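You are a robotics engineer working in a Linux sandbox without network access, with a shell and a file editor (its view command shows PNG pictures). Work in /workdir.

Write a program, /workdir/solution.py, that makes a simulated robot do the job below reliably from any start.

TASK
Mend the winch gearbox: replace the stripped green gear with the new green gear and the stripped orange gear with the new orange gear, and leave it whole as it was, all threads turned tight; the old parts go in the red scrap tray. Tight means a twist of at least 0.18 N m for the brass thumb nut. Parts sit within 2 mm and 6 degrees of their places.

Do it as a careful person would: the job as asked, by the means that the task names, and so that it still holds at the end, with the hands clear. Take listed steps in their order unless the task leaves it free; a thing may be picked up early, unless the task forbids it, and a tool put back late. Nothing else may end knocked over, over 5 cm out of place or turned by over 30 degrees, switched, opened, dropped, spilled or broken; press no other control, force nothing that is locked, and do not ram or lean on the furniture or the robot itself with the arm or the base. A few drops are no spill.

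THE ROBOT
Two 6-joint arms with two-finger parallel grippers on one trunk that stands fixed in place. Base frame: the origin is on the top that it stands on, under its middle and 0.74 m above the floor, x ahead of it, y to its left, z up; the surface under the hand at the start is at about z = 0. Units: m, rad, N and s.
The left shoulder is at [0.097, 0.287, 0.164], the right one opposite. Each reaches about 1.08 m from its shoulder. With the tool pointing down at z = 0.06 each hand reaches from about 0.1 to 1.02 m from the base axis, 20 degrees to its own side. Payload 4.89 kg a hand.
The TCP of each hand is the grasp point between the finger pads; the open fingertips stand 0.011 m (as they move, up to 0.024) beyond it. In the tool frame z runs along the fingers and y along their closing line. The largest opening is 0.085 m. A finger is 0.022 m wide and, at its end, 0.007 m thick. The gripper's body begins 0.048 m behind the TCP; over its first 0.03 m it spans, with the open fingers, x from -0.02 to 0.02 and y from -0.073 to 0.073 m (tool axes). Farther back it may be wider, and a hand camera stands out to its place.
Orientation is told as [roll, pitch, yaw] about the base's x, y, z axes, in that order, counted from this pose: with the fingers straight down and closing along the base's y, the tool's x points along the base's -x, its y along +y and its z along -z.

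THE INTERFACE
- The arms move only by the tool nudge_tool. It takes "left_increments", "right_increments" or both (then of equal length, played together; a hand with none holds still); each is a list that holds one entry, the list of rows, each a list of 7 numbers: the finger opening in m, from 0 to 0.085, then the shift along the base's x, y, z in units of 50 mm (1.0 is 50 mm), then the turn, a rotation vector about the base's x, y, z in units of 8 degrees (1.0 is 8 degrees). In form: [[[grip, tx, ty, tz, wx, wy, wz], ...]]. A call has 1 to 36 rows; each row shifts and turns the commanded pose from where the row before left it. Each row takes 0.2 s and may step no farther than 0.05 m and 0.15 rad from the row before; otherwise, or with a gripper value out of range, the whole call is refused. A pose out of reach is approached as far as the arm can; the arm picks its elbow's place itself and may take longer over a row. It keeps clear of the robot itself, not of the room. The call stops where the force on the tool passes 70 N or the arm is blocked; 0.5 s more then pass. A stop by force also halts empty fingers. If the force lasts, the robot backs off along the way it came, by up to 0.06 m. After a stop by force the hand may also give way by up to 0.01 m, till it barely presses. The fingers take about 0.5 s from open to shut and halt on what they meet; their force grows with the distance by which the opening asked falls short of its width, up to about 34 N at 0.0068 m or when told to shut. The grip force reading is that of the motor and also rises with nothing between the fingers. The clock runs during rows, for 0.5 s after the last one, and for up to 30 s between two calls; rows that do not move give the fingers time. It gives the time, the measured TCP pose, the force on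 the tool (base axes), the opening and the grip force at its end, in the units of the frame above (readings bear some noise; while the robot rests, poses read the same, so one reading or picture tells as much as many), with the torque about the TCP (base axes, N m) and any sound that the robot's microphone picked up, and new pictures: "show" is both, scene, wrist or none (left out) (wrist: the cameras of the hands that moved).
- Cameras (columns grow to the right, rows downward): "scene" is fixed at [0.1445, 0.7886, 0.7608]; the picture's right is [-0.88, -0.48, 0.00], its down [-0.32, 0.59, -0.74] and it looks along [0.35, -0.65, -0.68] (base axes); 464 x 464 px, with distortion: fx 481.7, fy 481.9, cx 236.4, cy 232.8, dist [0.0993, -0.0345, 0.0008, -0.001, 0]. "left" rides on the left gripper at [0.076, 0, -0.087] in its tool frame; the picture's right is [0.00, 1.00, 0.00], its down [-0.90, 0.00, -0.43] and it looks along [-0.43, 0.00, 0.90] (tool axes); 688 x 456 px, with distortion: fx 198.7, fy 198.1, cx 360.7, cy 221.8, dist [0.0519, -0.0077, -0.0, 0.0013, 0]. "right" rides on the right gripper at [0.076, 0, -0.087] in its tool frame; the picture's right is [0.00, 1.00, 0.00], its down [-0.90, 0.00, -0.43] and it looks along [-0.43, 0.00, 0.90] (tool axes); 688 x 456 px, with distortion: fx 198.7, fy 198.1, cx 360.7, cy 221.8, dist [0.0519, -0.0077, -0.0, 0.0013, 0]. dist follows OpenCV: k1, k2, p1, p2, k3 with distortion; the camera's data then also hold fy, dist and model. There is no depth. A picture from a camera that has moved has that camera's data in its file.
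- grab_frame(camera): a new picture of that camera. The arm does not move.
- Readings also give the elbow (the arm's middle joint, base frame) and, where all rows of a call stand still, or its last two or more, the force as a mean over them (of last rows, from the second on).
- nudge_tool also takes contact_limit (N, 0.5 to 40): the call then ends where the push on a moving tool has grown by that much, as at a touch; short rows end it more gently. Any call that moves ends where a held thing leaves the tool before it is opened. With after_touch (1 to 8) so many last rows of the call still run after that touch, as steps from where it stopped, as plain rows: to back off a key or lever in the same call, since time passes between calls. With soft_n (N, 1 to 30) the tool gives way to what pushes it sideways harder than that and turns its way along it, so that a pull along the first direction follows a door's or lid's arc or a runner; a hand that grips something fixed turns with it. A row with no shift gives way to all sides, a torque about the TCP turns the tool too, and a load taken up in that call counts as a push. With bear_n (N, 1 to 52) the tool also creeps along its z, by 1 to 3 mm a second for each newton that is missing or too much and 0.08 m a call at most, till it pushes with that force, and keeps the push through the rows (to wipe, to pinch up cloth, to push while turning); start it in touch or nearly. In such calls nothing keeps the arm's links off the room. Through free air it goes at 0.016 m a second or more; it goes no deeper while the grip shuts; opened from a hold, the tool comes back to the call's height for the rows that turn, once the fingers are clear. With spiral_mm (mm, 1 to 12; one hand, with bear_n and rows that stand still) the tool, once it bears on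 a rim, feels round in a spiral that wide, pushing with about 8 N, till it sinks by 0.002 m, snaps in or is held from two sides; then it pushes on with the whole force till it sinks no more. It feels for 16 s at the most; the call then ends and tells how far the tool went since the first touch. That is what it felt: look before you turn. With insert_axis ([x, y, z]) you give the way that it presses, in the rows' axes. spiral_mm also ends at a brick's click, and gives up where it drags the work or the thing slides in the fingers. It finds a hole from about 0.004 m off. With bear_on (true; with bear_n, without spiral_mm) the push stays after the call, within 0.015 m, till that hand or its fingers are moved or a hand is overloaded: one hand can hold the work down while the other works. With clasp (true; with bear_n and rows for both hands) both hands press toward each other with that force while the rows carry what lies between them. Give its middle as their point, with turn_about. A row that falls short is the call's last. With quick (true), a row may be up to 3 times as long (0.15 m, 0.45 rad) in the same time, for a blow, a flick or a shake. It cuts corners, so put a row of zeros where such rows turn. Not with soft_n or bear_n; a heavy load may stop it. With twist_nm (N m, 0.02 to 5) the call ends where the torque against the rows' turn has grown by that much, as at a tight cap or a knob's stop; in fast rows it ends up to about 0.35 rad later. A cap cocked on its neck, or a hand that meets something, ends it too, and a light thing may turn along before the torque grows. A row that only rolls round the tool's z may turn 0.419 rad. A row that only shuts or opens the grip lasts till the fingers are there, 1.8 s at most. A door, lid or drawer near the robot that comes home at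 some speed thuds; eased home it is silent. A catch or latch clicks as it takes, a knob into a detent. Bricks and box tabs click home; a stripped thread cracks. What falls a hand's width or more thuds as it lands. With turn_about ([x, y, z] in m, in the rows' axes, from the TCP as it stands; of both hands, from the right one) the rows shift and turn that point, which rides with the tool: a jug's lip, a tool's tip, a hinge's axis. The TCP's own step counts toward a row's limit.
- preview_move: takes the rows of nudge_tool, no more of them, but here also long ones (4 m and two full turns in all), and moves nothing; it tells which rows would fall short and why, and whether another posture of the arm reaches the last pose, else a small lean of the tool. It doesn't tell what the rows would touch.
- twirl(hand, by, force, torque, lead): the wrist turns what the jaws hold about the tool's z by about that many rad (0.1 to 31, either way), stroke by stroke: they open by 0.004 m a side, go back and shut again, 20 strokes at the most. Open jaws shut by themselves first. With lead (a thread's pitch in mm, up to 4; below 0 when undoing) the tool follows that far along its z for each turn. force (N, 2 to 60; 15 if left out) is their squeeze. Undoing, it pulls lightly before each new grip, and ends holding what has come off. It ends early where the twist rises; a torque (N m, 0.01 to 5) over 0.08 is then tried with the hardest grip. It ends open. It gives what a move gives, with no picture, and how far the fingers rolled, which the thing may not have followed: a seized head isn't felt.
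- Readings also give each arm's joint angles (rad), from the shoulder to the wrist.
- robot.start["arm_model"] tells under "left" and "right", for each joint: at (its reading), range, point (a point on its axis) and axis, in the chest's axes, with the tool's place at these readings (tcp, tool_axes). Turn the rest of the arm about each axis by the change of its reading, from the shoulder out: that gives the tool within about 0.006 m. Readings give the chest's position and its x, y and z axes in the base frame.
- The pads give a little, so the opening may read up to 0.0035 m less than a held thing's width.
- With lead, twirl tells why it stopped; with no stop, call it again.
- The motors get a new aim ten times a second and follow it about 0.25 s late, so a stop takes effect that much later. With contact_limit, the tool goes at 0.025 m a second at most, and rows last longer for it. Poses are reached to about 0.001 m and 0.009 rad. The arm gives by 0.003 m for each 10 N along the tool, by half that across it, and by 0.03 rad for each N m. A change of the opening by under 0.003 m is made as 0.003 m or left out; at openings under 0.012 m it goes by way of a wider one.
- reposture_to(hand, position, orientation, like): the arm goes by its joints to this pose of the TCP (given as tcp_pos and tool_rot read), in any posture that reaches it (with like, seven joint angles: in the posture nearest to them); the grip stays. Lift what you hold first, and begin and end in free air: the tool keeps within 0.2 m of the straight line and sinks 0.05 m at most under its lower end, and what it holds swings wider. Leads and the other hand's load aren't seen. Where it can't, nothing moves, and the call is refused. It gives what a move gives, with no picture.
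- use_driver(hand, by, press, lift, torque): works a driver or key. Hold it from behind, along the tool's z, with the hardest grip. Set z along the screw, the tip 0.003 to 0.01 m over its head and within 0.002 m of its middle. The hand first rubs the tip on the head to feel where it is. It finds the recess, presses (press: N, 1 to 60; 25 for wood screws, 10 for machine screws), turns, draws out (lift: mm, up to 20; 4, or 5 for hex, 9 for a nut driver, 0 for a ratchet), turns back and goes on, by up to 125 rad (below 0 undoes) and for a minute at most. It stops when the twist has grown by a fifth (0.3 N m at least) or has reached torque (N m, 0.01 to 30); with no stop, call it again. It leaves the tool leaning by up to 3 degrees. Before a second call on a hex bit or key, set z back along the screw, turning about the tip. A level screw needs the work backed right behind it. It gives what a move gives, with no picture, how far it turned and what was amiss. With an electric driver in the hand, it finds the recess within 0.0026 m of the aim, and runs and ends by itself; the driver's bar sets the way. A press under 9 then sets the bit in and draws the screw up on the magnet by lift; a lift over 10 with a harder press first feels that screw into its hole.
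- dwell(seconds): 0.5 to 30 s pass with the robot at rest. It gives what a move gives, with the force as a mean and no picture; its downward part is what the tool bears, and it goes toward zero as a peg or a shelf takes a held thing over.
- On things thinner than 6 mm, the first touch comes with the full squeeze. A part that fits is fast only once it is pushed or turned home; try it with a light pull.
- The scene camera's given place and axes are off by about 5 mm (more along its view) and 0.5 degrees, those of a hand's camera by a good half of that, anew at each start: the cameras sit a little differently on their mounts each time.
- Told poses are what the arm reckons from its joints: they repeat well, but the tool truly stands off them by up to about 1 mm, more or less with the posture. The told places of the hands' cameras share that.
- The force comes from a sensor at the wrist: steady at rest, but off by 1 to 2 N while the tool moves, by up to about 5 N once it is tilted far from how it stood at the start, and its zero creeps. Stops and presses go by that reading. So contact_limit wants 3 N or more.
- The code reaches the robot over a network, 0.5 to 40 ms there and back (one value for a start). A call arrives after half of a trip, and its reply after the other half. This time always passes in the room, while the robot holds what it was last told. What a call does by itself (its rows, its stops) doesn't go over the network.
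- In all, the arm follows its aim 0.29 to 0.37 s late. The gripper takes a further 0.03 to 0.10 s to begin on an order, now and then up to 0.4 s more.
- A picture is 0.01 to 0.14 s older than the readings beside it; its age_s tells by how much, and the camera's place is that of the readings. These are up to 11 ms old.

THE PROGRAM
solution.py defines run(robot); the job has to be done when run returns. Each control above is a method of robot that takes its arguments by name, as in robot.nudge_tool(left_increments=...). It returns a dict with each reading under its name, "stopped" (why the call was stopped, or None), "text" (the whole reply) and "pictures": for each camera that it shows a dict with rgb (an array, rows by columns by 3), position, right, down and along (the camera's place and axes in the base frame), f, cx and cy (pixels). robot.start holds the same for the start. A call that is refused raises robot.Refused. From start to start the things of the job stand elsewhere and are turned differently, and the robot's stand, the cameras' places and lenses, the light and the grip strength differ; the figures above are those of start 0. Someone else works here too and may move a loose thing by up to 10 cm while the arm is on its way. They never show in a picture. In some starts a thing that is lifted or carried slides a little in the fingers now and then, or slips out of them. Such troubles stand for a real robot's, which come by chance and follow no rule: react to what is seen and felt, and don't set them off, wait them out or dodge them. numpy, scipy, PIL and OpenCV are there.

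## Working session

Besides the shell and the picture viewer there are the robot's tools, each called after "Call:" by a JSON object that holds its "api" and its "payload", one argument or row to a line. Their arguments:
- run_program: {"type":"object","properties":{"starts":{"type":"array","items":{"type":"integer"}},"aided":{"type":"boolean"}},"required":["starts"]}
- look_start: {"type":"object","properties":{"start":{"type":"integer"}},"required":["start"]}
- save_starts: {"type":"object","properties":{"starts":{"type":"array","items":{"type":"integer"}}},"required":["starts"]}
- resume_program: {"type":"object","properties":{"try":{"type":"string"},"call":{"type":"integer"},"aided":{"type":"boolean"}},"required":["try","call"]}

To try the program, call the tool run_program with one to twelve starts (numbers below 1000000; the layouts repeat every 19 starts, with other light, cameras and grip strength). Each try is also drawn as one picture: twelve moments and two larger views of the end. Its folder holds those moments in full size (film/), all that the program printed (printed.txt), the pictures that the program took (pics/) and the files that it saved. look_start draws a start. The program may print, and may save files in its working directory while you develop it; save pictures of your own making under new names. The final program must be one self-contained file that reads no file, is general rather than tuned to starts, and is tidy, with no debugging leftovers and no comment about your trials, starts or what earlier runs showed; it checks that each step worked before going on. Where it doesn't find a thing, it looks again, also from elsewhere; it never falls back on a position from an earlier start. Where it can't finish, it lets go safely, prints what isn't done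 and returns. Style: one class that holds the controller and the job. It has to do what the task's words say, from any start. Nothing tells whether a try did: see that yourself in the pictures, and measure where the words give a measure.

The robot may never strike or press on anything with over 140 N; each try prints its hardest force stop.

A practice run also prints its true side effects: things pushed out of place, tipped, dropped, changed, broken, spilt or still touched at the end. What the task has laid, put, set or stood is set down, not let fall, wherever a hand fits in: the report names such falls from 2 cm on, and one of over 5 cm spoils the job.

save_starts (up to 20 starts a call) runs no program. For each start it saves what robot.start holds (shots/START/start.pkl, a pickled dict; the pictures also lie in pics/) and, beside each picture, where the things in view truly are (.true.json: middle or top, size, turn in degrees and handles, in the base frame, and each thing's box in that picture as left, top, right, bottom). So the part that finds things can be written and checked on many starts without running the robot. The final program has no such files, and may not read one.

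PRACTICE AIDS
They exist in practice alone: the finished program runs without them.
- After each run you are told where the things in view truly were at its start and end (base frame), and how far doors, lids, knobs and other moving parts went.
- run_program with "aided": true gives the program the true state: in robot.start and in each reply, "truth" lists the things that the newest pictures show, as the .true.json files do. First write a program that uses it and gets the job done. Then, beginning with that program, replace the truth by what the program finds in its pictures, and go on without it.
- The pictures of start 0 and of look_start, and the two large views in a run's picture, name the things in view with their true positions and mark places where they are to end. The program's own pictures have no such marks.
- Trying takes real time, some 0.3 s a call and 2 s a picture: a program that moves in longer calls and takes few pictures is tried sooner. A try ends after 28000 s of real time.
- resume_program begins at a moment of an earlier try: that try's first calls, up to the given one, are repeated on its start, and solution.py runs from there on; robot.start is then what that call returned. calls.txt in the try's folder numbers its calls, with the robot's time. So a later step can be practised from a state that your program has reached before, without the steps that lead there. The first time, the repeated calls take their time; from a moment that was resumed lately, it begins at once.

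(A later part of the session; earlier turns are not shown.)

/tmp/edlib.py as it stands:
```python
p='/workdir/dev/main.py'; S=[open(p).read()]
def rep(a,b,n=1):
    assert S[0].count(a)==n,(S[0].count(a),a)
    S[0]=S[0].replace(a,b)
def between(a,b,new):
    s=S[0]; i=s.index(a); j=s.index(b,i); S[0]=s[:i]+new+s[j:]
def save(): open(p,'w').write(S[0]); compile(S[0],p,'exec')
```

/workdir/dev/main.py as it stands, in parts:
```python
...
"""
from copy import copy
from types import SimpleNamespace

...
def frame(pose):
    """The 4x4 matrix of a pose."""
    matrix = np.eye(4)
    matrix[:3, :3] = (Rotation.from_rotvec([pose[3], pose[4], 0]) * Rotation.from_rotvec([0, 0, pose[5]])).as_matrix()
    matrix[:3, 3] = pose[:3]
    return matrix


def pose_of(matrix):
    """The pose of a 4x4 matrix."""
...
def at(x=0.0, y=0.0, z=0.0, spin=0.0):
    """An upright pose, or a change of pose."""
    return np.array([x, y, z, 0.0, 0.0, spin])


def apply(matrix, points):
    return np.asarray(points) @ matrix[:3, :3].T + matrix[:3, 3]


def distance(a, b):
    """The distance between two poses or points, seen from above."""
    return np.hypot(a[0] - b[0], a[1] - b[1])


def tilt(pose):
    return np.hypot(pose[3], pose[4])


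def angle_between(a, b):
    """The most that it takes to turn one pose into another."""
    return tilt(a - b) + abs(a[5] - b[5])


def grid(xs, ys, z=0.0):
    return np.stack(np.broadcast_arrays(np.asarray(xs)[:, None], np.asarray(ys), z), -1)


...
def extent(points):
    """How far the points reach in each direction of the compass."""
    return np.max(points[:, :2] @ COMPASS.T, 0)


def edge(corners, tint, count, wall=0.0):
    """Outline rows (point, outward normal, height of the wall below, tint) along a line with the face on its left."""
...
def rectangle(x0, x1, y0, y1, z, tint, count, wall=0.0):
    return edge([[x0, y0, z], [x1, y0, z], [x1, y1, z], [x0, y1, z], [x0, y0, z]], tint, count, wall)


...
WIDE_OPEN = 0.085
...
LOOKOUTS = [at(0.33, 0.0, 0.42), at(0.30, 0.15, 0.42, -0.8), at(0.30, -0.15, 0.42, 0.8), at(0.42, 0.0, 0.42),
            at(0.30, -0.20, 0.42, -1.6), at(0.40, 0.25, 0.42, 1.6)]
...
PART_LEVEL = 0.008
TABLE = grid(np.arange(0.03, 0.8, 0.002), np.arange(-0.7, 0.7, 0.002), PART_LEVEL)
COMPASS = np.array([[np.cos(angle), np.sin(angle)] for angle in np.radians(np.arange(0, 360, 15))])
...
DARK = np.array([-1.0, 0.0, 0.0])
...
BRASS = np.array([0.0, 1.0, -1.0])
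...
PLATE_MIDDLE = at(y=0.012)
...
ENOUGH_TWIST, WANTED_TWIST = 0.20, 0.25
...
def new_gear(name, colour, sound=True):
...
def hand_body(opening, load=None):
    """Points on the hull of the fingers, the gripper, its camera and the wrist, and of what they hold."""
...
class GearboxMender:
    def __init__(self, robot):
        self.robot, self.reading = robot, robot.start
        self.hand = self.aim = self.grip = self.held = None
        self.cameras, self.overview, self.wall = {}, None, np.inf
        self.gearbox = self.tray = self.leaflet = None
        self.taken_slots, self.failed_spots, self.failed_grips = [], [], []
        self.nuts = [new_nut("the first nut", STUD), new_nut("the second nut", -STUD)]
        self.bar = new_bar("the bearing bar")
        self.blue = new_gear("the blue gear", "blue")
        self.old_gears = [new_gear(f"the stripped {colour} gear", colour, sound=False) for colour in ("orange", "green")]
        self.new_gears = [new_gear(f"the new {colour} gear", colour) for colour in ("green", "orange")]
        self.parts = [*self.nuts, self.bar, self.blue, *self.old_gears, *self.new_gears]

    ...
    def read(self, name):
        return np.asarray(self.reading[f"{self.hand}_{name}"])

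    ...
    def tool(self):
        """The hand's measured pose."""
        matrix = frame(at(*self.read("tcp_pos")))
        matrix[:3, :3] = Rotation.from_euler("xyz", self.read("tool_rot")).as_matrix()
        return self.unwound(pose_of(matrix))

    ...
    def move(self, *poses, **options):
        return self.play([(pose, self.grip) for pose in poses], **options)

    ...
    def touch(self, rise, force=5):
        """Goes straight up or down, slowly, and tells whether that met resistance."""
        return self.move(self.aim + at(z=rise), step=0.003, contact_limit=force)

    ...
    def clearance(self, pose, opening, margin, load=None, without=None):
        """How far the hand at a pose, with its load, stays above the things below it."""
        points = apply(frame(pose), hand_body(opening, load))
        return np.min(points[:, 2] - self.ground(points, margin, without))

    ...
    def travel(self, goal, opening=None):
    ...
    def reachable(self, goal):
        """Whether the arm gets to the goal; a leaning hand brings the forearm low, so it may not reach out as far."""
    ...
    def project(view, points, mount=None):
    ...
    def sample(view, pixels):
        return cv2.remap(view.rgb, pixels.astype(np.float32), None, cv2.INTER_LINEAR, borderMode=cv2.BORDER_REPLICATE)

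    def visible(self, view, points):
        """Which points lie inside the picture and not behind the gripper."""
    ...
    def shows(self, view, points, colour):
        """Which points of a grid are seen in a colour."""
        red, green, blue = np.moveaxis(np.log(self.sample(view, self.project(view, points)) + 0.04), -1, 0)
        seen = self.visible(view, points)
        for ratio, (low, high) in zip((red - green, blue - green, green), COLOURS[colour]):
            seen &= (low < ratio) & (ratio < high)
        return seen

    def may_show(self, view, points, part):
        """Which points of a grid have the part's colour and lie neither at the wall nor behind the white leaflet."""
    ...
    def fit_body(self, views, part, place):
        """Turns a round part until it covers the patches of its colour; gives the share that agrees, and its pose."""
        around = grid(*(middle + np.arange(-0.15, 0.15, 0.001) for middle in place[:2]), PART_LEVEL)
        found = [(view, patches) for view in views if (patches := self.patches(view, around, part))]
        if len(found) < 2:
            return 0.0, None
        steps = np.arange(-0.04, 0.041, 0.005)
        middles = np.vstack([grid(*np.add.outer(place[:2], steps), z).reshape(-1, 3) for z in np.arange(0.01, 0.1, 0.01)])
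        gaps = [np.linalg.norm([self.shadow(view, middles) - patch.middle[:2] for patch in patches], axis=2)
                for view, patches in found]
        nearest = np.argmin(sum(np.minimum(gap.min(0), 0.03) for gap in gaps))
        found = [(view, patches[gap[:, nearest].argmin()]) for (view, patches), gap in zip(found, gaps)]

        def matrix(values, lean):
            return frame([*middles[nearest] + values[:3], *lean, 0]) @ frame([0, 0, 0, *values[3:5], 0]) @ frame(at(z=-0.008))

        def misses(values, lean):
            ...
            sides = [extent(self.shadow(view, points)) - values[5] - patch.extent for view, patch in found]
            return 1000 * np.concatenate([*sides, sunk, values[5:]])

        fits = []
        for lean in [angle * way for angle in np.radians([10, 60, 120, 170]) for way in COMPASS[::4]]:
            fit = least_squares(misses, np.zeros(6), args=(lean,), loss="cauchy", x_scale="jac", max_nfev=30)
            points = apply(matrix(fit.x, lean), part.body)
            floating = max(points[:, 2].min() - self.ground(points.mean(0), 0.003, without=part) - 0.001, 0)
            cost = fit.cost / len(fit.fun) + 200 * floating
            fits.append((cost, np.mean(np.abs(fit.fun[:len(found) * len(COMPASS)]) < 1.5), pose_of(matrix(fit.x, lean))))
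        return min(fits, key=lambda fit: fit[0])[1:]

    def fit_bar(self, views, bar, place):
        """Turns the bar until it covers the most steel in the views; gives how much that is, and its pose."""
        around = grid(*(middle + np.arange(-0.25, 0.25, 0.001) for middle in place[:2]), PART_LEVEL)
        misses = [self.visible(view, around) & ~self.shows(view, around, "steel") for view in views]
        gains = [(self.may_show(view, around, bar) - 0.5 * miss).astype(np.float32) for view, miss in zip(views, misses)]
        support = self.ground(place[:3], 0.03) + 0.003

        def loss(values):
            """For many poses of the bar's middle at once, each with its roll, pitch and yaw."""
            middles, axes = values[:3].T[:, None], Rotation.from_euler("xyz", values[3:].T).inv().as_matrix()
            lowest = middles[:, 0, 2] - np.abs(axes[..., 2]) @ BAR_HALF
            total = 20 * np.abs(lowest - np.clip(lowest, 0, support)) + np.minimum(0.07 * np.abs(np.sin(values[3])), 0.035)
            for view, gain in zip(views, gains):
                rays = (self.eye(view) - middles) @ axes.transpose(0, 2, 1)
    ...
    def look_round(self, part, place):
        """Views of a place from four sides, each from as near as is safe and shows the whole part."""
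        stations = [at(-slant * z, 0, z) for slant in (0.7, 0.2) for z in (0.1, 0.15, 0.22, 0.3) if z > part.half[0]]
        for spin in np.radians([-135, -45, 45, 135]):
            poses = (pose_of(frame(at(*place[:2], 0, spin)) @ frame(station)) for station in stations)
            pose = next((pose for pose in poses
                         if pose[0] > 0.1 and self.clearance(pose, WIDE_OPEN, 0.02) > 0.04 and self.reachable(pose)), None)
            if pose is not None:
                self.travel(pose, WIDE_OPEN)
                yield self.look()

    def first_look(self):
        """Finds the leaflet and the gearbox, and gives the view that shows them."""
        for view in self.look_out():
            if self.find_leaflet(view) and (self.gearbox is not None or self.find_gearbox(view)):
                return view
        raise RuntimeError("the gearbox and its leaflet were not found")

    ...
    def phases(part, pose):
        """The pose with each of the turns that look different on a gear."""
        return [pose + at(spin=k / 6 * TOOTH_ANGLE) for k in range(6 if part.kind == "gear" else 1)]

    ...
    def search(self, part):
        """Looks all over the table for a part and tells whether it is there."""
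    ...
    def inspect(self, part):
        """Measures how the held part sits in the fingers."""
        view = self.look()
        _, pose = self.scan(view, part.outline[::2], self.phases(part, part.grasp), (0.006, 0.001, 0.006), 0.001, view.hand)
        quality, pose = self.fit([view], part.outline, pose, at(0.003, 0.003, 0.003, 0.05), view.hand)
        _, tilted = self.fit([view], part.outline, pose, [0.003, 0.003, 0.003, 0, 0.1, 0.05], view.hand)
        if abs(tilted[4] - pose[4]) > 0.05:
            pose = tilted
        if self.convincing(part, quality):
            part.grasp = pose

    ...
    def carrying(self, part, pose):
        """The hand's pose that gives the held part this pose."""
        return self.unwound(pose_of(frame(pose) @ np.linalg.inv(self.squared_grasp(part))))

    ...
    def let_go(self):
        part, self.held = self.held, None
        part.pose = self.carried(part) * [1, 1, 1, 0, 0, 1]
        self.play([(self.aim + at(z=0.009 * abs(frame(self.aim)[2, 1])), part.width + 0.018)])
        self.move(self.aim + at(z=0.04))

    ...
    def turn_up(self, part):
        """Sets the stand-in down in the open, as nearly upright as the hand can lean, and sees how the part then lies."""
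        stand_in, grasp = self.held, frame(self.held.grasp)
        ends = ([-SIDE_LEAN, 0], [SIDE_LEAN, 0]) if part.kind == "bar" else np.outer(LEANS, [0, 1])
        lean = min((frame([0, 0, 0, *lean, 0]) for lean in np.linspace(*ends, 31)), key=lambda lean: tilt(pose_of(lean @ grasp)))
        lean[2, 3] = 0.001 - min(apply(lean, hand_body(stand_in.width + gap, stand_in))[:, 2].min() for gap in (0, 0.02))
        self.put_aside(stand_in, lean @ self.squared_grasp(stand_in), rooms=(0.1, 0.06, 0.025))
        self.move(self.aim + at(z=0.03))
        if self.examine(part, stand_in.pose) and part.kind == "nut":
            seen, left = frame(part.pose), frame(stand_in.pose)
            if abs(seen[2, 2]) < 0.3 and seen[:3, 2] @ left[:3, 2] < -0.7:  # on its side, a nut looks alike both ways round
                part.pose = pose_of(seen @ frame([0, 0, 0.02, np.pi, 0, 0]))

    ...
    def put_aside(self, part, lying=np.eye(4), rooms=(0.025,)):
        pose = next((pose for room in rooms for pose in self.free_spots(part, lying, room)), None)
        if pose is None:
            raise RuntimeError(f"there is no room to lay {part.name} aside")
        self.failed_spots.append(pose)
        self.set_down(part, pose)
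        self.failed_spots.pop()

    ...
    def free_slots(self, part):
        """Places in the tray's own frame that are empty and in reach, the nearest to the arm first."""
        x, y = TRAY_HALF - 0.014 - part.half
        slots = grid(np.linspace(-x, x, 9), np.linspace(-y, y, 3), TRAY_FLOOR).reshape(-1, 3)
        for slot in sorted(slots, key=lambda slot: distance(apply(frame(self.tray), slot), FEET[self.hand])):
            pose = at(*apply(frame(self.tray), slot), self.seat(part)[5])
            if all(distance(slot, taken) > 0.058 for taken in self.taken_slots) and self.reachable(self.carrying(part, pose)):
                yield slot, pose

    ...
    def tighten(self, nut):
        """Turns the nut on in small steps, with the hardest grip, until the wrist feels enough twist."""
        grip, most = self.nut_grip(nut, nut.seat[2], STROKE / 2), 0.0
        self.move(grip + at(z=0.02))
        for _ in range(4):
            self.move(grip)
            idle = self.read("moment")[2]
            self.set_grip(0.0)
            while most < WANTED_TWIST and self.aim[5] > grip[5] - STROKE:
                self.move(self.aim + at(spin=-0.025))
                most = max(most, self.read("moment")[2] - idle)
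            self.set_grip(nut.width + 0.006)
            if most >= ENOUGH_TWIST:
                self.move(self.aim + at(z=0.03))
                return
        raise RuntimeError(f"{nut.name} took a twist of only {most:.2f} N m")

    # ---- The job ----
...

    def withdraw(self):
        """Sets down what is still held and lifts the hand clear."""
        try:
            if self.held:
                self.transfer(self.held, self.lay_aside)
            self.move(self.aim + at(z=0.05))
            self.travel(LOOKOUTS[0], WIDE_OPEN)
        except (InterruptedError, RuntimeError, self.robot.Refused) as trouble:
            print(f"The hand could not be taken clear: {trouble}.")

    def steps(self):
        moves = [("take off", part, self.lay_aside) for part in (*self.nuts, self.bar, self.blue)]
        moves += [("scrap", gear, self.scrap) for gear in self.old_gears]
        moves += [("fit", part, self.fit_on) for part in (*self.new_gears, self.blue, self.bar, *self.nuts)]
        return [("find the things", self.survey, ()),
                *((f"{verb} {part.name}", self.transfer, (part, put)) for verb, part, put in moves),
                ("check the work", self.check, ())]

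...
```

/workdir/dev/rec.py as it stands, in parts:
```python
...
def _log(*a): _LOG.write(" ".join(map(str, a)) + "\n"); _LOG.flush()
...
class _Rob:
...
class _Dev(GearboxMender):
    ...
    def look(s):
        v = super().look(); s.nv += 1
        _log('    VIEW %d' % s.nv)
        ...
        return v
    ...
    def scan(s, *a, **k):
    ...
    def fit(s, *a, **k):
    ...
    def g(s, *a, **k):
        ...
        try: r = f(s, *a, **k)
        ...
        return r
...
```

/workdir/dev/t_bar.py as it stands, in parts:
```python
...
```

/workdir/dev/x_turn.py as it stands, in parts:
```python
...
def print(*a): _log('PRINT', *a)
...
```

```bash
cd /workdir; python3 - <<'E'
import glob,re
for f in sorted(glob.glob('runs/032*/log.txt')):
    L=open(f).read().split('\n'); out=[]
    for i,l in enumerate(L):
        if l.startswith('> tighten'):
            ms=[]
            for k in L[i+1:]:
                if k.startswith('>'): break
                m=re.search(r'Mz (\S+)',k)
                if m: ms.append(float(m[1]))
            out.append((len(ms),ms[1],max(ms)))
    print(f[5:17],out)
E
awk '/^> tighten/{c++} c==1' runs/032_start170/log.txt | head -40 | cut -c1-170
```

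```text
032_start170 [(15, -0.03, 0.29), (10, 0.0, 0.27)]
032_start171 [(12, -0.01, 0.26), (15, -0.04, 0.22)]
032_start172 [(12, 0.01, 0.29), (10, 0.02, 0.27)]
032_start173 [(11, 0.02, 0.28), (12, 0.02, 0.31)]
032_start174 [(16, 0.03, 0.3), (12, 0.02, 0.28)]
032_start175 [(13, 0.02, 0.27), (14, 0.02, 0.33)]
032_start176 [(9, 0.01, 0.26), (13, 0.03, 0.31)]
032_start177 [(14, 0.02, 0.32), (11, 0.0, 0.28)]
032_start178 [(6, 0.01, 0.28), (9, 0.0, 0.25)]
032_start179 [(6, -0.01, 0.3), (6, -0.01, 0.25)]
032_start180 [(14, -0.01, 0.29), (11, -0.01, 0.24)]
032_start181 [(6, 0.01, 0.31), (14, 0.0, 0.25)]
> tighten the first nut (call 385)
  #386 t=716.9 l n6  [330.6 173.6 117.5 | 0.0 0.0 -48.0] F [-0.4, -0.4, 0.2] Mz 0.0 op 0.0427 0.1  
  #387 t=717.8 l n1  [330.7 173.5 97.1 | 0.0 0.0 -48.1] F [-0.2, -1.0, 0.8] Mz -0.03 op 0.0427 0.1  
  #388 t=719.4 l n1  [330.5 173.4 97.2 | -0.1 0.0 -48.1] F [-0.8, -0.6, 1.0] Mz -0.03 op 0.0259 39.2  
  #389 t=720.2 l n1  [330.5 173.4 97.1 | -0.1 0.0 -49.3] F [-0.3, -0.8, 0.4] Mz 0.15 op 0.0259 38.3  
  #390 t=721.0 l n1  [330.5 173.4 96.9 | 0.0 0.0 -50.6] F [-0.9, -0.7, 0.5] Mz 0.13 op 0.0257 38.6  
  #391 t=721.9 l n1  [330.5 173.3 96.8 | 0.0 0.1 -52.2] F [-1.0, -0.6, 0.1] Mz 0.13 op 0.0257 37.5  
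  #392 t=722.7 l n1  [330.5 173.3 96.7 | 0.0 0.1 -53.6] F [-0.9, -0.7, 0.1] Mz 0.11 op 0.0257 38.1  
  #393 t=723.5 l n1  [330.4 173.4 96.6 | 0.0 0.1 -54.9] F [-0.1, -0.4, 0.3] Mz 0.11 op 0.0257 37.4  
  #394 t=725.2 l n1  [330.3 173.4 96.6 | 0.1 0.2 -56.8] F [-3.0, 1.3, -2.1] Mz -0.11 op 0.0252 37.2  
  #395 t=726.0 l n1  [330.5 173.2 96.6 | 0.0 0.4 -58.1] F [-2.7, 1.2, -2.0] Mz 0.07 op 0.0252 36.7  
  #396 t=726.8 l n1  [330.5 173.1 96.6 | 0.0 0.4 -59.4] F [-0.6, -0.8, -2.7] Mz 0.14 op 0.0252 37.0  
  #397 t=727.6 l n1  [330.5 173.1 96.7 | 0.1 0.4 -60.6] F [-0.5, -0.8, -2.9] Mz 0.21 op 0.0252 36.6  
  #398 t=728.5 l n1  [330.4 173.2 96.7 | 0.1 0.4 -61.9] F [-0.7, -0.8, -2.4] Mz 0.29 op 0.0252 36.6  
  #399 t=730.3 l n1  [330.8 173.1 97.2 | 0.1 0.4 -62.5] F [-0.3, -0.3, 0.3] Mz -0.02 op 0.0312 0.0  
  #400 t=731.2 l n1  [330.8 173.5 127.9 | 0.1 0.3 -62.5] F [-0.1, -0.9, 0.0] Mz -0.03 op 0.0312 0.2  
> measure_on_pin the first nut (call 400)
  #401 t=733.2 l n7  [330.5 173.0 137.0 | 0.1 -0.2 -89.9] F [-0.1, -0.3, -0.5] Mz -0.03 op 0.0432 0.1  
  #402 t=734.0 l n1  [330.5 173.1 136.9 | 0.1 -0.2 -89.9] F [-0.2, -0.4, -0.3] Mz -0.03 op 0.0432 0.2  
      T brass thumb nut [0.33, 0.174, 0.078] 119.0 0 [0.071, 0.086]
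    VIEW 40
      scan n26 0.71 [330.4 173.7 70.5 | 0.0 0.0 -90.1] cpu 0.0
      fit n52 0.75 [330.4 173.7 70.0 | 0.0 0.0 -90.1]
      fit n52 0.87 [330.0 173.9 70.4 | 0.0 0.0 -90.1]
< measure_on_pin True [330.4 173.7 71.0 | -0.0 0.0 -90.1]
> transfer the second nut fit_on (call 403)
> pick_up the second nut (call 403)
  #405 t=737.4 l n13  [399.5 -70.0 72.0 | 0.0 0.2 -90.4] F [-0.7, -0.4, 0.2] Mz -0.01 op 0.0461 0.0  
> confirm the second nut (call 405)
  #406 t=738.3 l n1  [399.6 -69.8 72.1 | 0.0 0.1 -90.4] F [-0.5, -0.4, 0.4] Mz -0.01 op 0.0461 0.0  
    VIEW 41
      scan n26 0.89 [399.5 -70.3 0.0 | 0.0 0.0 -89.9] cpu 0.0
      fit n52 0.87 [399.4 -70.3 0.0 | 0.0 0.0 -89.9]
< confirm  [399.4 -70.3 0.0 | 0.0 0.0 -89.9]
  #408 t=740.0 l n1 contac=8 [399.4 -69.7 46.8 | 0.0 0.1 -89.9] F [-0.3, -0.4, 0.2] Mz 0.0 op 0.0461 0.1  
  #409 t=742.0 l n7 contac=5 [399.4 -69.8 26.4 | 0.0 0.1 -89.9] F [-0.3, -0.7, 0.3] Mz -0.01 op 0.0461 0.0  
> close_on the second nut [399.4 -70.3 26.5 | -0.0 0.0 -90.1] (call 409)
  #410 t=743.0 l n1  [399.5 -69.7 26.4 | -0.3 -0.2 -89.9] F [-0.8, -0.4, 0.3] Mz -0.01 op 0.0259 38.3  
  #411 t=744.0 l n2  [399.3 -69.7 46.1 | -0.2 -0.2 -89.9] F [-0.2, -0.4, -1.2] Mz -0.04 op 0.0259 38.8  
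> fit_on the second nut (call 411)
```

View /workdir/runs/032_start176/film.png

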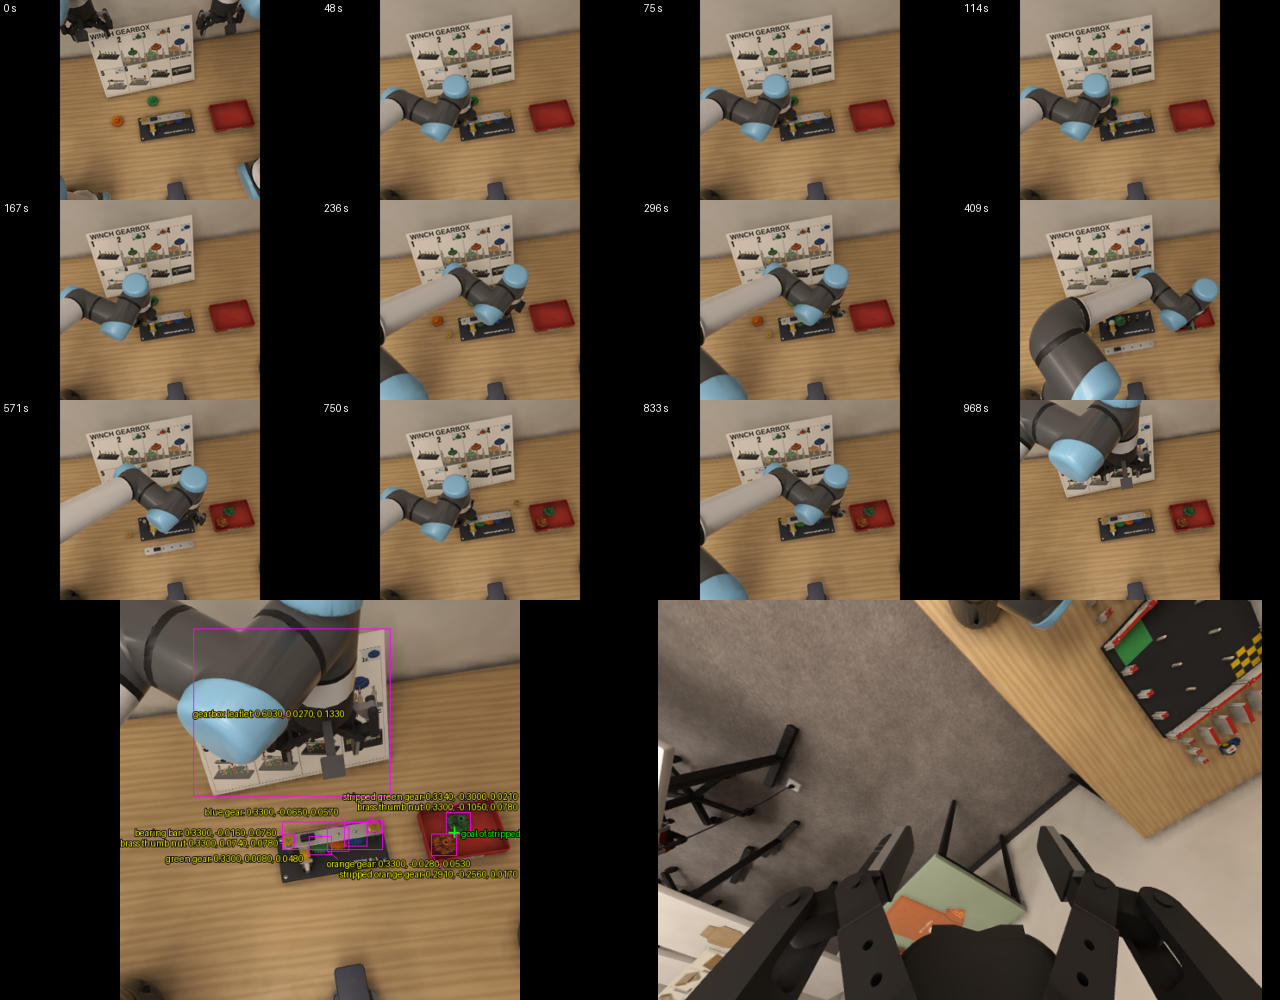

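```bash
cd /workdir; python3 - <<'E'
import glob,re,numpy as np
rows=[];idle=[]
for f in sorted(glob.glob('runs/0[123]*/log.txt')):
    if int(f[5:8])<14: continue
    L=open(f).read().split('\n')
    for i,l in enumerate(L):
        if l.startswith('> tighten'):
            ms=[];g=[]
            for k in L[i+1:]:
                if k.startswith('>'): break
                m=re.search(r'Mz (\S+) op (\S+) (\S+)',k)
                if m: ms.append(float(m[1])); g.append(float(m[3]))
            if len(ms)<5: continue
            z=np.mean([ms[0],ms[1],ms[-1],ms[-2]]); idle+= [ms[0]-ms[1],ms[-1]-ms[-2]]
            rows.append((len(ms),max(ms)-z,max(g),f[5:17]))
print(len(rows),'noise',np.std(idle)/2**.5)
print('longest',sorted(rows)[-6:]); print('lowest',sorted(rows,key=lambda r:r[1])[:6]); print('highest',sorted(rows,key=lambda r:r[1])[-4:]); print('weakest grip',sorted(rows,key=lambda r:r[2])[:4])
E
grep -il "crack" runs/*/log.txt | head
```

```text
110 noise 0.011452561155688861
longest [(18, np.float64(0.29250000000000004), 40.1, '014_start4/l'), (18, np.float64(0.3125), 41.9, '016_start18/'), (18, np.float64(0.3175), 41.4, '014_start5/l'), (19, np.float64(0.2875), 35.4, '016_start2/l'), (22, np.float64(0.31), 45.3, '014_start3/l'), (43, np.float64(0.2675), 38.5, '014_start9/l')]
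lowest [(9, np.float64(0.2375), 45.1, '022_start143'), (9, np.float64(0.24), 43.1, '032_start178'), (11, np.float64(0.24250000000000002), 41.4, '016_start20/'), (9, np.float64(0.2475), 41.9, '014_start1/l'), (8, np.float64(0.2475), 42.3, '028_start159'), (6, np.float64(0.25), 36.3, '016_start10/')]
highest [(13, np.float64(0.33999999999999997), 35.6, '016_start2/l'), (17, np.float64(0.33999999999999997), 35.4, '016_start6/l'), (15, np.float64(0.33999999999999997), 33.4, '022_start133'), (6, np.float64(0.34249999999999997), 32.9, '028_start151')]
weakest grip [(9, np.float64(0.2975), 31.9, '014_start12/'), (15, np.float64(0.255), 32.1, '014_start12/'), (11, np.float64(0.28500000000000003), 32.2, '032_start177'), (14, np.float64(0.3125), 32.4, '032_start177')]
```

```bash
cd /workdir; cat > /tmp/e2.py <<'E'
from edlib import *
rep('''            if most >= ENOUGH_TWIST:
                self.move(self.aim + at(z=0.03))
                return
        raise RuntimeError(f"{nut.name} took a twist of only {most:.2f} N m")
''','''            if most >= WANTED_TWIST:
                break
        self.move(self.aim + at(z=0.03))
        if most < ENOUGH_TWIST:
            raise RuntimeError(f"{nut.name} took a twist of only {most:.2f} N m")
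        print(f"Tightened {nut.name} to {most:.2f} N m.")
''')
between('    def withdraw(self):','    def steps(self):','''    def withdraw(self):
        """Sets down what is still held, on the bare table or else on what lies below it, and lifts the hand clear."""
        with suppress(*self.troubles):
            if self.held:
                self.put_aside(self.held)
        with suppress(*self.troubles):
            if self.held:
                self.touch(-self.aim[2])
                self.let_go()
        with suppress(*self.troubles):
            self.move(self.aim + at(z=0.05))
            self.travel(LOOKOUTS[0], WIDE_OPEN)

''')
rep('except (InterruptedError, RuntimeError, self.robot.Refused) as trouble:','except self.troubles as trouble:')
rep('''        self.robot, self.reading = robot, robot.start
''','''        self.robot, self.reading = robot, robot.start
        self.troubles = (InterruptedError, RuntimeError, robot.Refused)
''')
rep('from copy import copy\n','from contextlib import suppress\nfrom copy import copy\n')
rep('''            return frame([*middles[nearest] + values[:3], *lean, 0]) @ frame([0, 0, 0, *values[3:5], 0]) @ frame(at(z=-0.008))
''','''            middle = frame([*middles[nearest] + values[:3], *lean, 0])
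            return middle @ frame([0, 0, 0, *values[3:5], 0]) @ frame(at(z=-PART_LEVEL))
''')
rep('''        lean = min((frame([0, 0, 0, *lean, 0]) for lean in np.linspace(*ends, 31)), key=lambda lean: tilt(pose_of(lean @ grasp)))
''','''        leans = [frame([0, 0, 0, *angles, 0]) for angles in np.linspace(*ends, 31)]
        lean = min(leans, key=lambda lean: tilt(pose_of(lean @ grasp)))
''')
rep('''            if all(distance(slot, taken) > 0.058 for taken in self.taken_slots) and self.reachable(self.carrying(part, pose)):
''','''            empty = all(distance(slot, taken) > 0.058 for taken in self.taken_slots)
            if empty and self.reachable(self.carrying(part, pose)):
''')
save()
E
cd /tmp && python3 e2.py; cd /workdir; awk 'length>120{c++} END{print c}' dev/main.py; awk 'length>120{print FNR": "$0}' dev/main.py
```

```text
20
149:     + [edge([[-s * 0.075, -s * 0.0149, 0.0706], [s * 0.075, -s * 0.0149, 0.0706]], -BRASS, 24, 0.0046) for s in (-1, 1)])
159: BLOCKS = [(PLATE_MIDDLE, (0.118, 0.052), 0.01), (at(0.0595, 0.022), (0.014, 0.035), 0.04), (at(), (0.096, 0.007), 0.085)]
175:     """body holds points of its hull, width and hold the opening and the hand's pose on it, seat its place in the gearbox."""
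230:         self.old_gears = [new_gear(f"the stripped {colour} gear", colour, sound=False) for colour in ("orange", "green")]
383:                                hand=frame(self.tool()), opening=self.read("opening"), camera=self.cameras.get(self.hand))
389:             view.camera.white = np.median(self.sample(view, self.project(view, TABLE[30:200:4, 150:550:4])), axis=(0, 1))
462:         return [SimpleNamespace(share=share, middle=points[labels == label].mean(0), extent=extent(points[labels == label]))
544:         middles = np.vstack([grid(*np.add.outer(place[:2], steps), z).reshape(-1, 3) for z in np.arange(0.01, 0.1, 0.01)])
567:             fits.append((cost, np.mean(np.abs(fit.fun[:len(found) * len(COMPASS)]) < 1.5), pose_of(matrix(fit.x, lean))))
574:         gains = [(self.may_show(view, around, bar) - 0.5 * miss).astype(np.float32) for view, miss in zip(views, misses)]
581:             total = 20 * np.abs(lowest - np.clip(lowest, 0, support)) + np.minimum(0.07 * np.abs(np.sin(values[3])), 0.035)
621:                          if pose[0] > 0.1 and self.clearance(pose, WIDE_OPEN, 0.02) > 0.04 and self.reachable(pose)), None)
642:         _, middle = self.scan(view, rectangle(-0.118, 0.118, -0.052, 0.052, 0.006, DARK, 24), poses, (0.2, 0.35, 0), 0.01)
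714:         """Looks from all sides at where the part may lie, in any position; measures it there and tells whether it does."""
780:         _, pose = self.scan(view, part.outline[::2], self.phases(part, part.grasp), (0.006, 0.001, 0.006), 0.001, view.hand)
856:             failed = any(distance(grip, other) < 0.005 and angle_between(grip, other) < 0.4 for other in self.failed_grips)
926:             stand_in.body, stand_in.pose = apply(np.linalg.inv(frame(upright)) @ frame(stand_in.pose), part.body), upright
931:         """Sets the stand-in down in the open, as nearly upright as the hand can lean, and sees how the part then lies."""
936:         lean[2, 3] = 0.001 - min(apply(lean, hand_body(stand_in.width + gap, stand_in))[:, 2].min() for gap in (0, 0.02))
941:             if abs(seen[2, 2]) < 0.3 and seen[:3, 2] @ left[:3, 2] < -0.7:  # on its side, a nut looks alike both ways round
```

```bash
cd /workdir; cat > /tmp/e3.py <<'E'
from edlib import *
rep('''    + [edge([[-s * 0.075, -s * 0.0149, 0.0706], [s * 0.075, -s * 0.0149, 0.0706]], -BRASS, 24, 0.0046) for s in (-1, 1)])
''','''    + [edge([[-x, -y, 0.0706], [x, -y, 0.0706]], -BRASS, 24, 0.0046) for x, y in ((-0.075, -0.0149), (0.075, 0.0149))])
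''')
rep('''BLOCKS = [(PLATE_MIDDLE, (0.118, 0.052), 0.01), (at(0.0595, 0.022), (0.014, 0.035), 0.04), (at(), (0.096, 0.007), 0.085)]
''','''BLOCKS = [(PLATE_MIDDLE, (0.118, 0.052), 0.01), (at(0.0595, 0.022), (0.014, 0.035), 0.04),
          (at(), (0.096, 0.007), 0.085)]
''')
rep('''    """body holds points of its hull, width and hold the opening and the hand's pose on it, seat its place in the gearbox."""
''','''    """A part of the gearbox.

    body: points of its hull; width and hold: the opening and the hand's pose on it; seat: its pose in the gearbox;
    pose: where it is known to be; grasp: its pose in the hand that holds it.
    """
''')
rep('''        self.old_gears = [new_gear(f"the stripped {colour} gear", colour, sound=False) for colour in ("orange", "green")]
''','''        self.old_gears = [new_gear(f"the stripped {colour} gear", colour, sound=False)
                          for colour in ("orange", "green")]
''')
rep('''                               hand=frame(self.tool()), opening=self.read("opening"), camera=self.cameras.get(self.hand))
''','''                               hand=frame(self.tool()), opening=self.read("opening"))
        view.camera = self.cameras.get(self.hand)
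''')
rep('''            view.camera.white = np.median(self.sample(view, self.project(view, TABLE[30:200:4, 150:550:4])), axis=(0, 1))
''','''            table = self.project(view, TABLE[30:200:4, 150:550:4])
            view.camera.white = np.median(self.sample(view, table), axis=(0, 1))
''')
rep('''        return [SimpleNamespace(share=share, middle=points[labels == label].mean(0), extent=extent(points[labels == label]))
                for label, share in enumerate(shares) if label and (share > 0.3 or lengths[label] > 0.15)]
''','''        large = [(share, points[labels == label]) for label, share in enumerate(shares)
                 if label and (share > 0.3 or lengths[label] > 0.15)]
        return [SimpleNamespace(share=share, middle=patch.mean(0), extent=extent(patch)) for share, patch in large]
''')
rep('''        steps = np.arange(-0.04, 0.041, 0.005)
        middles = np.vstack([grid(*np.add.outer(place[:2], steps), z).reshape(-1, 3) for z in np.arange(0.01, 0.1, 0.01)])
''','''        xs, ys = np.add.outer(place[:2], np.arange(-0.04, 0.041, 0.005))
        middles = np.vstack([grid(xs, ys, z).reshape(-1, 3) for z in np.arange(0.01, 0.1, 0.01)])
''')
rep('''            cost = fit.cost / len(fit.fun) + 200 * floating
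            fits.append((cost, np.mean(np.abs(fit.fun[:len(found) * len(COMPASS)]) < 1.5), pose_of(matrix(fit.x, lean))))
''','''            agreement = np.mean(np.abs(fit.fun[:len(found) * len(COMPASS)]) < 1.5)
            fits.append((fit.cost / len(fit.fun) + 200 * floating, agreement, pose_of(matrix(fit.x, lean))))
''')
rep('''        misses = [self.visible(view, around) & ~self.shows(view, around, "steel") for view in views]
        gains = [(self.may_show(view, around, bar) - 0.5 * miss).astype(np.float32) for view, miss in zip(views, misses)]
''','''        misses = [self.visible(view, around) & ~self.shows(view, around, "steel") for view in views]
        gains = [np.float32(self.may_show(view, around, bar) - 0.5 * miss) for view, miss in zip(views, misses)]
''')
rep('''            total = 20 * np.abs(lowest - np.clip(lowest, 0, support)) + np.minimum(0.07 * np.abs(np.sin(values[3])), 0.035)
''','''            unsupported, rolled = np.abs(lowest - np.clip(lowest, 0, support)), np.abs(np.sin(values[3]))
            total = 20 * unsupported + 0.07 * np.minimum(rolled, 0.5)
''')
between('''            poses = (pose_of(frame(at(*place[:2], 0, spin))''','''    def first_look''','''            for station in stations:
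                pose = pose_of(frame(at(*place[:2], 0, spin)) @ frame(station))
                if pose[0] > 0.1 and self.clearance(pose, WIDE_OPEN, 0.02) > 0.04 and self.reachable(pose):
                    self.travel(pose, WIDE_OPEN)
                    yield self.look()
                    break

''')
rep('''        _, middle = self.scan(view, rectangle(-0.118, 0.118, -0.052, 0.052, 0.006, DARK, 24), poses, (0.2, 0.35, 0), 0.01)
''','''        plate = rectangle(-0.118, 0.118, -0.052, 0.052, 0.006, DARK, 24)
        _, middle = self.scan(view, plate, poses, (0.2, 0.35, 0), 0.01)
''')
rep('''"""Looks from all sides at where the part may lie, in any position; measures it there and tells whether it does."""''',
    '''"""Looks at a place from all sides and tells whether the part lies there, any way up; if so, measures it."""''')
rep('''        view = self.look()
        _, pose = self.scan(view, part.outline[::2], self.phases(part, part.grasp), (0.006, 0.001, 0.006), 0.001, view.hand)
''','''        view, poses = self.look(), self.phases(part, part.grasp)
        _, pose = self.scan(view, part.outline[::2], poses, (0.006, 0.001, 0.006), 0.001, view.hand)
''')
rep('''            failed = any(distance(grip, other) < 0.005 and angle_between(grip, other) < 0.4 for other in self.failed_grips)
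''','''            failed = any(distance(grip, old) < 0.005 and angle_between(grip, old) < 0.4 for old in self.failed_grips)
''')
rep('''            stand_in.body, stand_in.pose = apply(np.linalg.inv(frame(upright)) @ frame(stand_in.pose), part.body), upright
''','''            stand_in.body = apply(np.linalg.inv(frame(upright)) @ frame(stand_in.pose), part.body)
            stand_in.pose = upright
''')
rep('''"""Sets the stand-in down in the open, as nearly upright as the hand can lean, and sees how the part then lies."""''',
    '''"""Sets the stand-in down in the open, as upright as the hand can lean, and sees how the part then lies."""''')
rep('''        lean[2, 3] = 0.001 - min(apply(lean, hand_body(stand_in.width + gap, stand_in))[:, 2].min() for gap in (0, 0.02))
''','''        hull = np.vstack([hand_body(stand_in.width + gap, stand_in) for gap in (0, 0.02)])
        lean[2, 3] = 0.001 - apply(lean, hull)[:, 2].min()
''')
rep('''            seen, left = frame(part.pose), frame(stand_in.pose)
            if abs(seen[2, 2]) < 0.3 and seen[:3, 2] @ left[:3, 2] < -0.7:  # on its side, a nut looks alike both ways round
''','''            # On its side a nut looks alike both ways round, so it is taken to point as it was laid.
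            seen, laid = frame(part.pose), frame(stand_in.pose)
            if abs(seen[2, 2]) < 0.3 and seen[:3, 2] @ laid[:3, 2] < -0.7:
''')
save()
E
cd /tmp && python3 e3.py; cd /workdir; awk 'length>120{print FNR": "$0}' dev/main.py; OMP_NUM_THREADS=1 python3 dev/t_bar2.py bar 030 | tail -5;  OMP_NUM_THREADS=1 python3 dev/t_bar2.py round 031 | tail -3
cat > dev/x_quit.py <<'E'

# ======== DEV: give up while holding something ========
class _Quit(_Dev):
    def scrap(s, part): raise RuntimeError('test')
    def fit_on(s, part): raise RuntimeError('test')
class _Quit2(_Dev):
    def put_aside(s, part, *a, **k):
        if part.kind == 'bar': raise RuntimeError('test no room')
        super().put_aside(part, *a, **k)
def run(robot):
    r = _Rob(robot)
    try: (_Quit if robot.start['left_tcp_pos'][0] * 1e4 % 2 < 1 else _Quit2)(r).run()
    except Exception: _log(_tb.format_exc()); print(_tb.format_exc()[-1500:])
E
cat dev/main.py dev/rec.py dev/x_quit.py > solution.py
```

```text
1 of 1
!! 031168/82 n4 second nut ['0.84 t0'] ['0.69', '0.85'] [369. 345.   7.] t1 | ('near', [363.0, 378.0, 8.0], 180)
!! 031168/166 n4 blue gear ['0.89 t179'] ['0.38'] [369. 440.   8.] t179 | None
126 of 141
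```

Call:
{"api": "run_program", "payload": {
  "starts": [182,183,184],
  "aided": true
}}

```text
start 182: the program ran to its end; ended at 402 s after 215 calls; force stops 0; side effects: none; picture: runs/033_start182/film.png
truly, at the start (base frame, m): bearing bar middle [0.33, -0.016, 0.076], turned -90.0 degrees; orange gear middle [0.383, 0.286, 0.013], turned 3.0 degrees; blue gear middle [0.33, -0.065, 0.057], turned -90.0 degrees; brass thumb nut middle [0.33, 0.074, 0.078], turned -90.0 degrees; brass thumb nut middle [0.33, -0.105, 0.078], turned -90.0 degrees; stripped green gear middle [0.332, 0.008, 0.048], turned -90.0 degrees; stripped orange gear middle [0.332, -0.028, 0.053], turned -90.0 degrees; red scrap tray inside top [0.31, -0.3, 0.004], turned -90.0 degrees; gearbox leaflet middle [0.575, 0.085, 0.133], turned -85.0 degrees; red scrap tray middle [0.31, -0.3, 0.015], turned -90.0 degrees
truly, at the end (base frame, m): bearing bar middle [0.43, -0.011, 0.01], turned -90.0 degrees; green gear middle [0.115, 0.046, 0.017], turned 164.0 degrees; orange gear middle [0.383, 0.286, 0.013], turned 3.0 degrees; blue gear middle [0.209, -0.06, 0.008], turned -90.0 degrees; brass thumb nut middle [0.319, 0.139, 0.008], turned 103.0 degrees; brass thumb nut middle [0.399, -0.171, 0.008], turned 106.0 degrees; stripped green gear middle [0.332, 0.008, 0.048], turned -90.0 degrees; stripped orange gear middle [0.211, 0.02, 0.013], turned -90.0 degrees; red scrap tray inside top [0.31, -0.3, 0.004], turned -90.0 degrees; gearbox leaflet middle [0.575, 0.085, 0.133], turned -85.0 degrees
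Stopped: test. Not done: scrap the stripped orange gear, scrap the stripped green gear, fit the new green gear, fit the new orange gear, fit the blue gear, fit the bearing bar, fit the first nut, fit the second nut, check the work.

start 183: the program ran to its end; ended at 782 s after 462 calls; force stops 0; side effects: none; picture: runs/033_start183/film.png
truly, at the start (base frame, m): bearing bar middle [0.33, -0.065, 0.076], turned -90.0 degrees; green gear middle [0.395, 0.108, 0.017], turned -56.0 degrees; orange gear middle [0.197, 0.096, 0.013], turned 167.0 degrees; blue gear middle [0.33, -0.114, 0.057], turned -90.0 degrees; brass thumb nut middle [0.33, 0.024, 0.078], turned -90.0 degrees; brass thumb nut middle [0.33, -0.155, 0.078], turned -90.0 degrees; stripped green gear middle [0.332, -0.042, 0.048], turned -90.0 degrees; stripped orange gear middle [0.332, -0.078, 0.053], turned -90.0 degrees; red scrap tray inside top [0.31, -0.35, 0.004], turned -90.0 degrees; gearbox leaflet middle [0.579, 0.044, 0.133], turned -91.0 degrees; red scrap tray middle [0.31, -0.35, 0.015], turned -90.0 degrees
truly, at the end (base frame, m): bearing bar middle [0.431, -0.061, 0.01], turned -90.0 degrees; green gear middle [0.395, 0.108, 0.017], turned -56.0 degrees; orange gear middle [0.195, 0.094, 0.013], turned 169.0 degrees; blue gear middle [0.21, -0.11, 0.008], turned -90.0 degrees; brass thumb nut middle [0.34, 0.269, 0.008], turned 39.0 degrees; stripped green gear middle [0.332, -0.042, 0.048], turned -90.0 degrees; stripped orange gear middle [0.212, -0.031, 0.013], turned -90.0 degrees; red scrap tray inside top [0.31, -0.35, 0.004], turned -90.0 degrees; gearbox leaflet middle [0.579, 0.044, 0.133], turned -91.0 degrees
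Trying again: the first nut slipped out of the fingers.
Trying again: the fingers met something on their way down to the first nut.
Trying again: the fingers met something on their way down to the first nut.
Trying again: the fingers met something on their way down to the first nut.
Stopped: test. Not done: scrap the stripped orange gear, scrap the stripped green gear, fit the new green gear, fit the new orange gear, fit the blue gear, fit the bearing bar, fit the first nut, fit the second nut, check the work.

start 184: the program ran to its end; ended at 408 s after 215 calls; force stops 0; side effects: none; picture: runs/033_start184/film.png
truly, at the start (base frame, m): bearing bar middle [0.28, 0.034, 0.076], turned -90.0 degrees; green gear middle [0.381, 0.21, 0.017], turned 120.0 degrees; orange gear middle [0.14, 0.27, 0.013], turned 115.0 degrees; blue gear middle [0.28, -0.015, 0.057], turned -90.0 degrees; brass thumb nut middle [0.28, 0.124, 0.078], turned -90.0 degrees; brass thumb nut middle [0.28, -0.055, 0.078], turned -90.0 degrees; stripped green gear middle [0.282, 0.058, 0.048], turned -90.0 degrees; stripped orange gear middle [0.282, 0.022, 0.053], turned -90.0 degrees; gearbox leaflet middle [0.55, -0.03, 0.133], turned -92.0 degrees
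truly, at the end (base frame, m): bearing bar middle [0.381, 0.039, 0.01], turned -90.0 degrees; green gear middle [0.381, 0.21, 0.017], turned 120.0 degrees; orange gear middle [0.14, 0.27, 0.013], turned 115.0 degrees; blue gear middle [0.16, -0.01, 0.008], turned -90.0 degrees; brass thumb nut middle [0.281, 0.189, 0.008], turned 97.0 degrees; brass thumb nut middle [0.351, -0.121, 0.008], turned 103.0 degrees; stripped green gear middle [0.282, 0.058, 0.048], turned -90.0 degrees; stripped orange gear middle [0.164, 0.07, 0.013], turned -90.0 degrees; red scrap tray inside top [0.26, -0.25, 0.004], turned -90.0 degrees; gearbox leaflet middle [0.55, -0.03, 0.133], turned -92.0 degrees
Stopped: test. Not done: scrap the stripped orange gear, scrap the stripped green gear, fit the new green gear, fit the new orange gear, fit the blue gear, fit the bearing bar, fit the first nut, fit the second nut, check the work.
```

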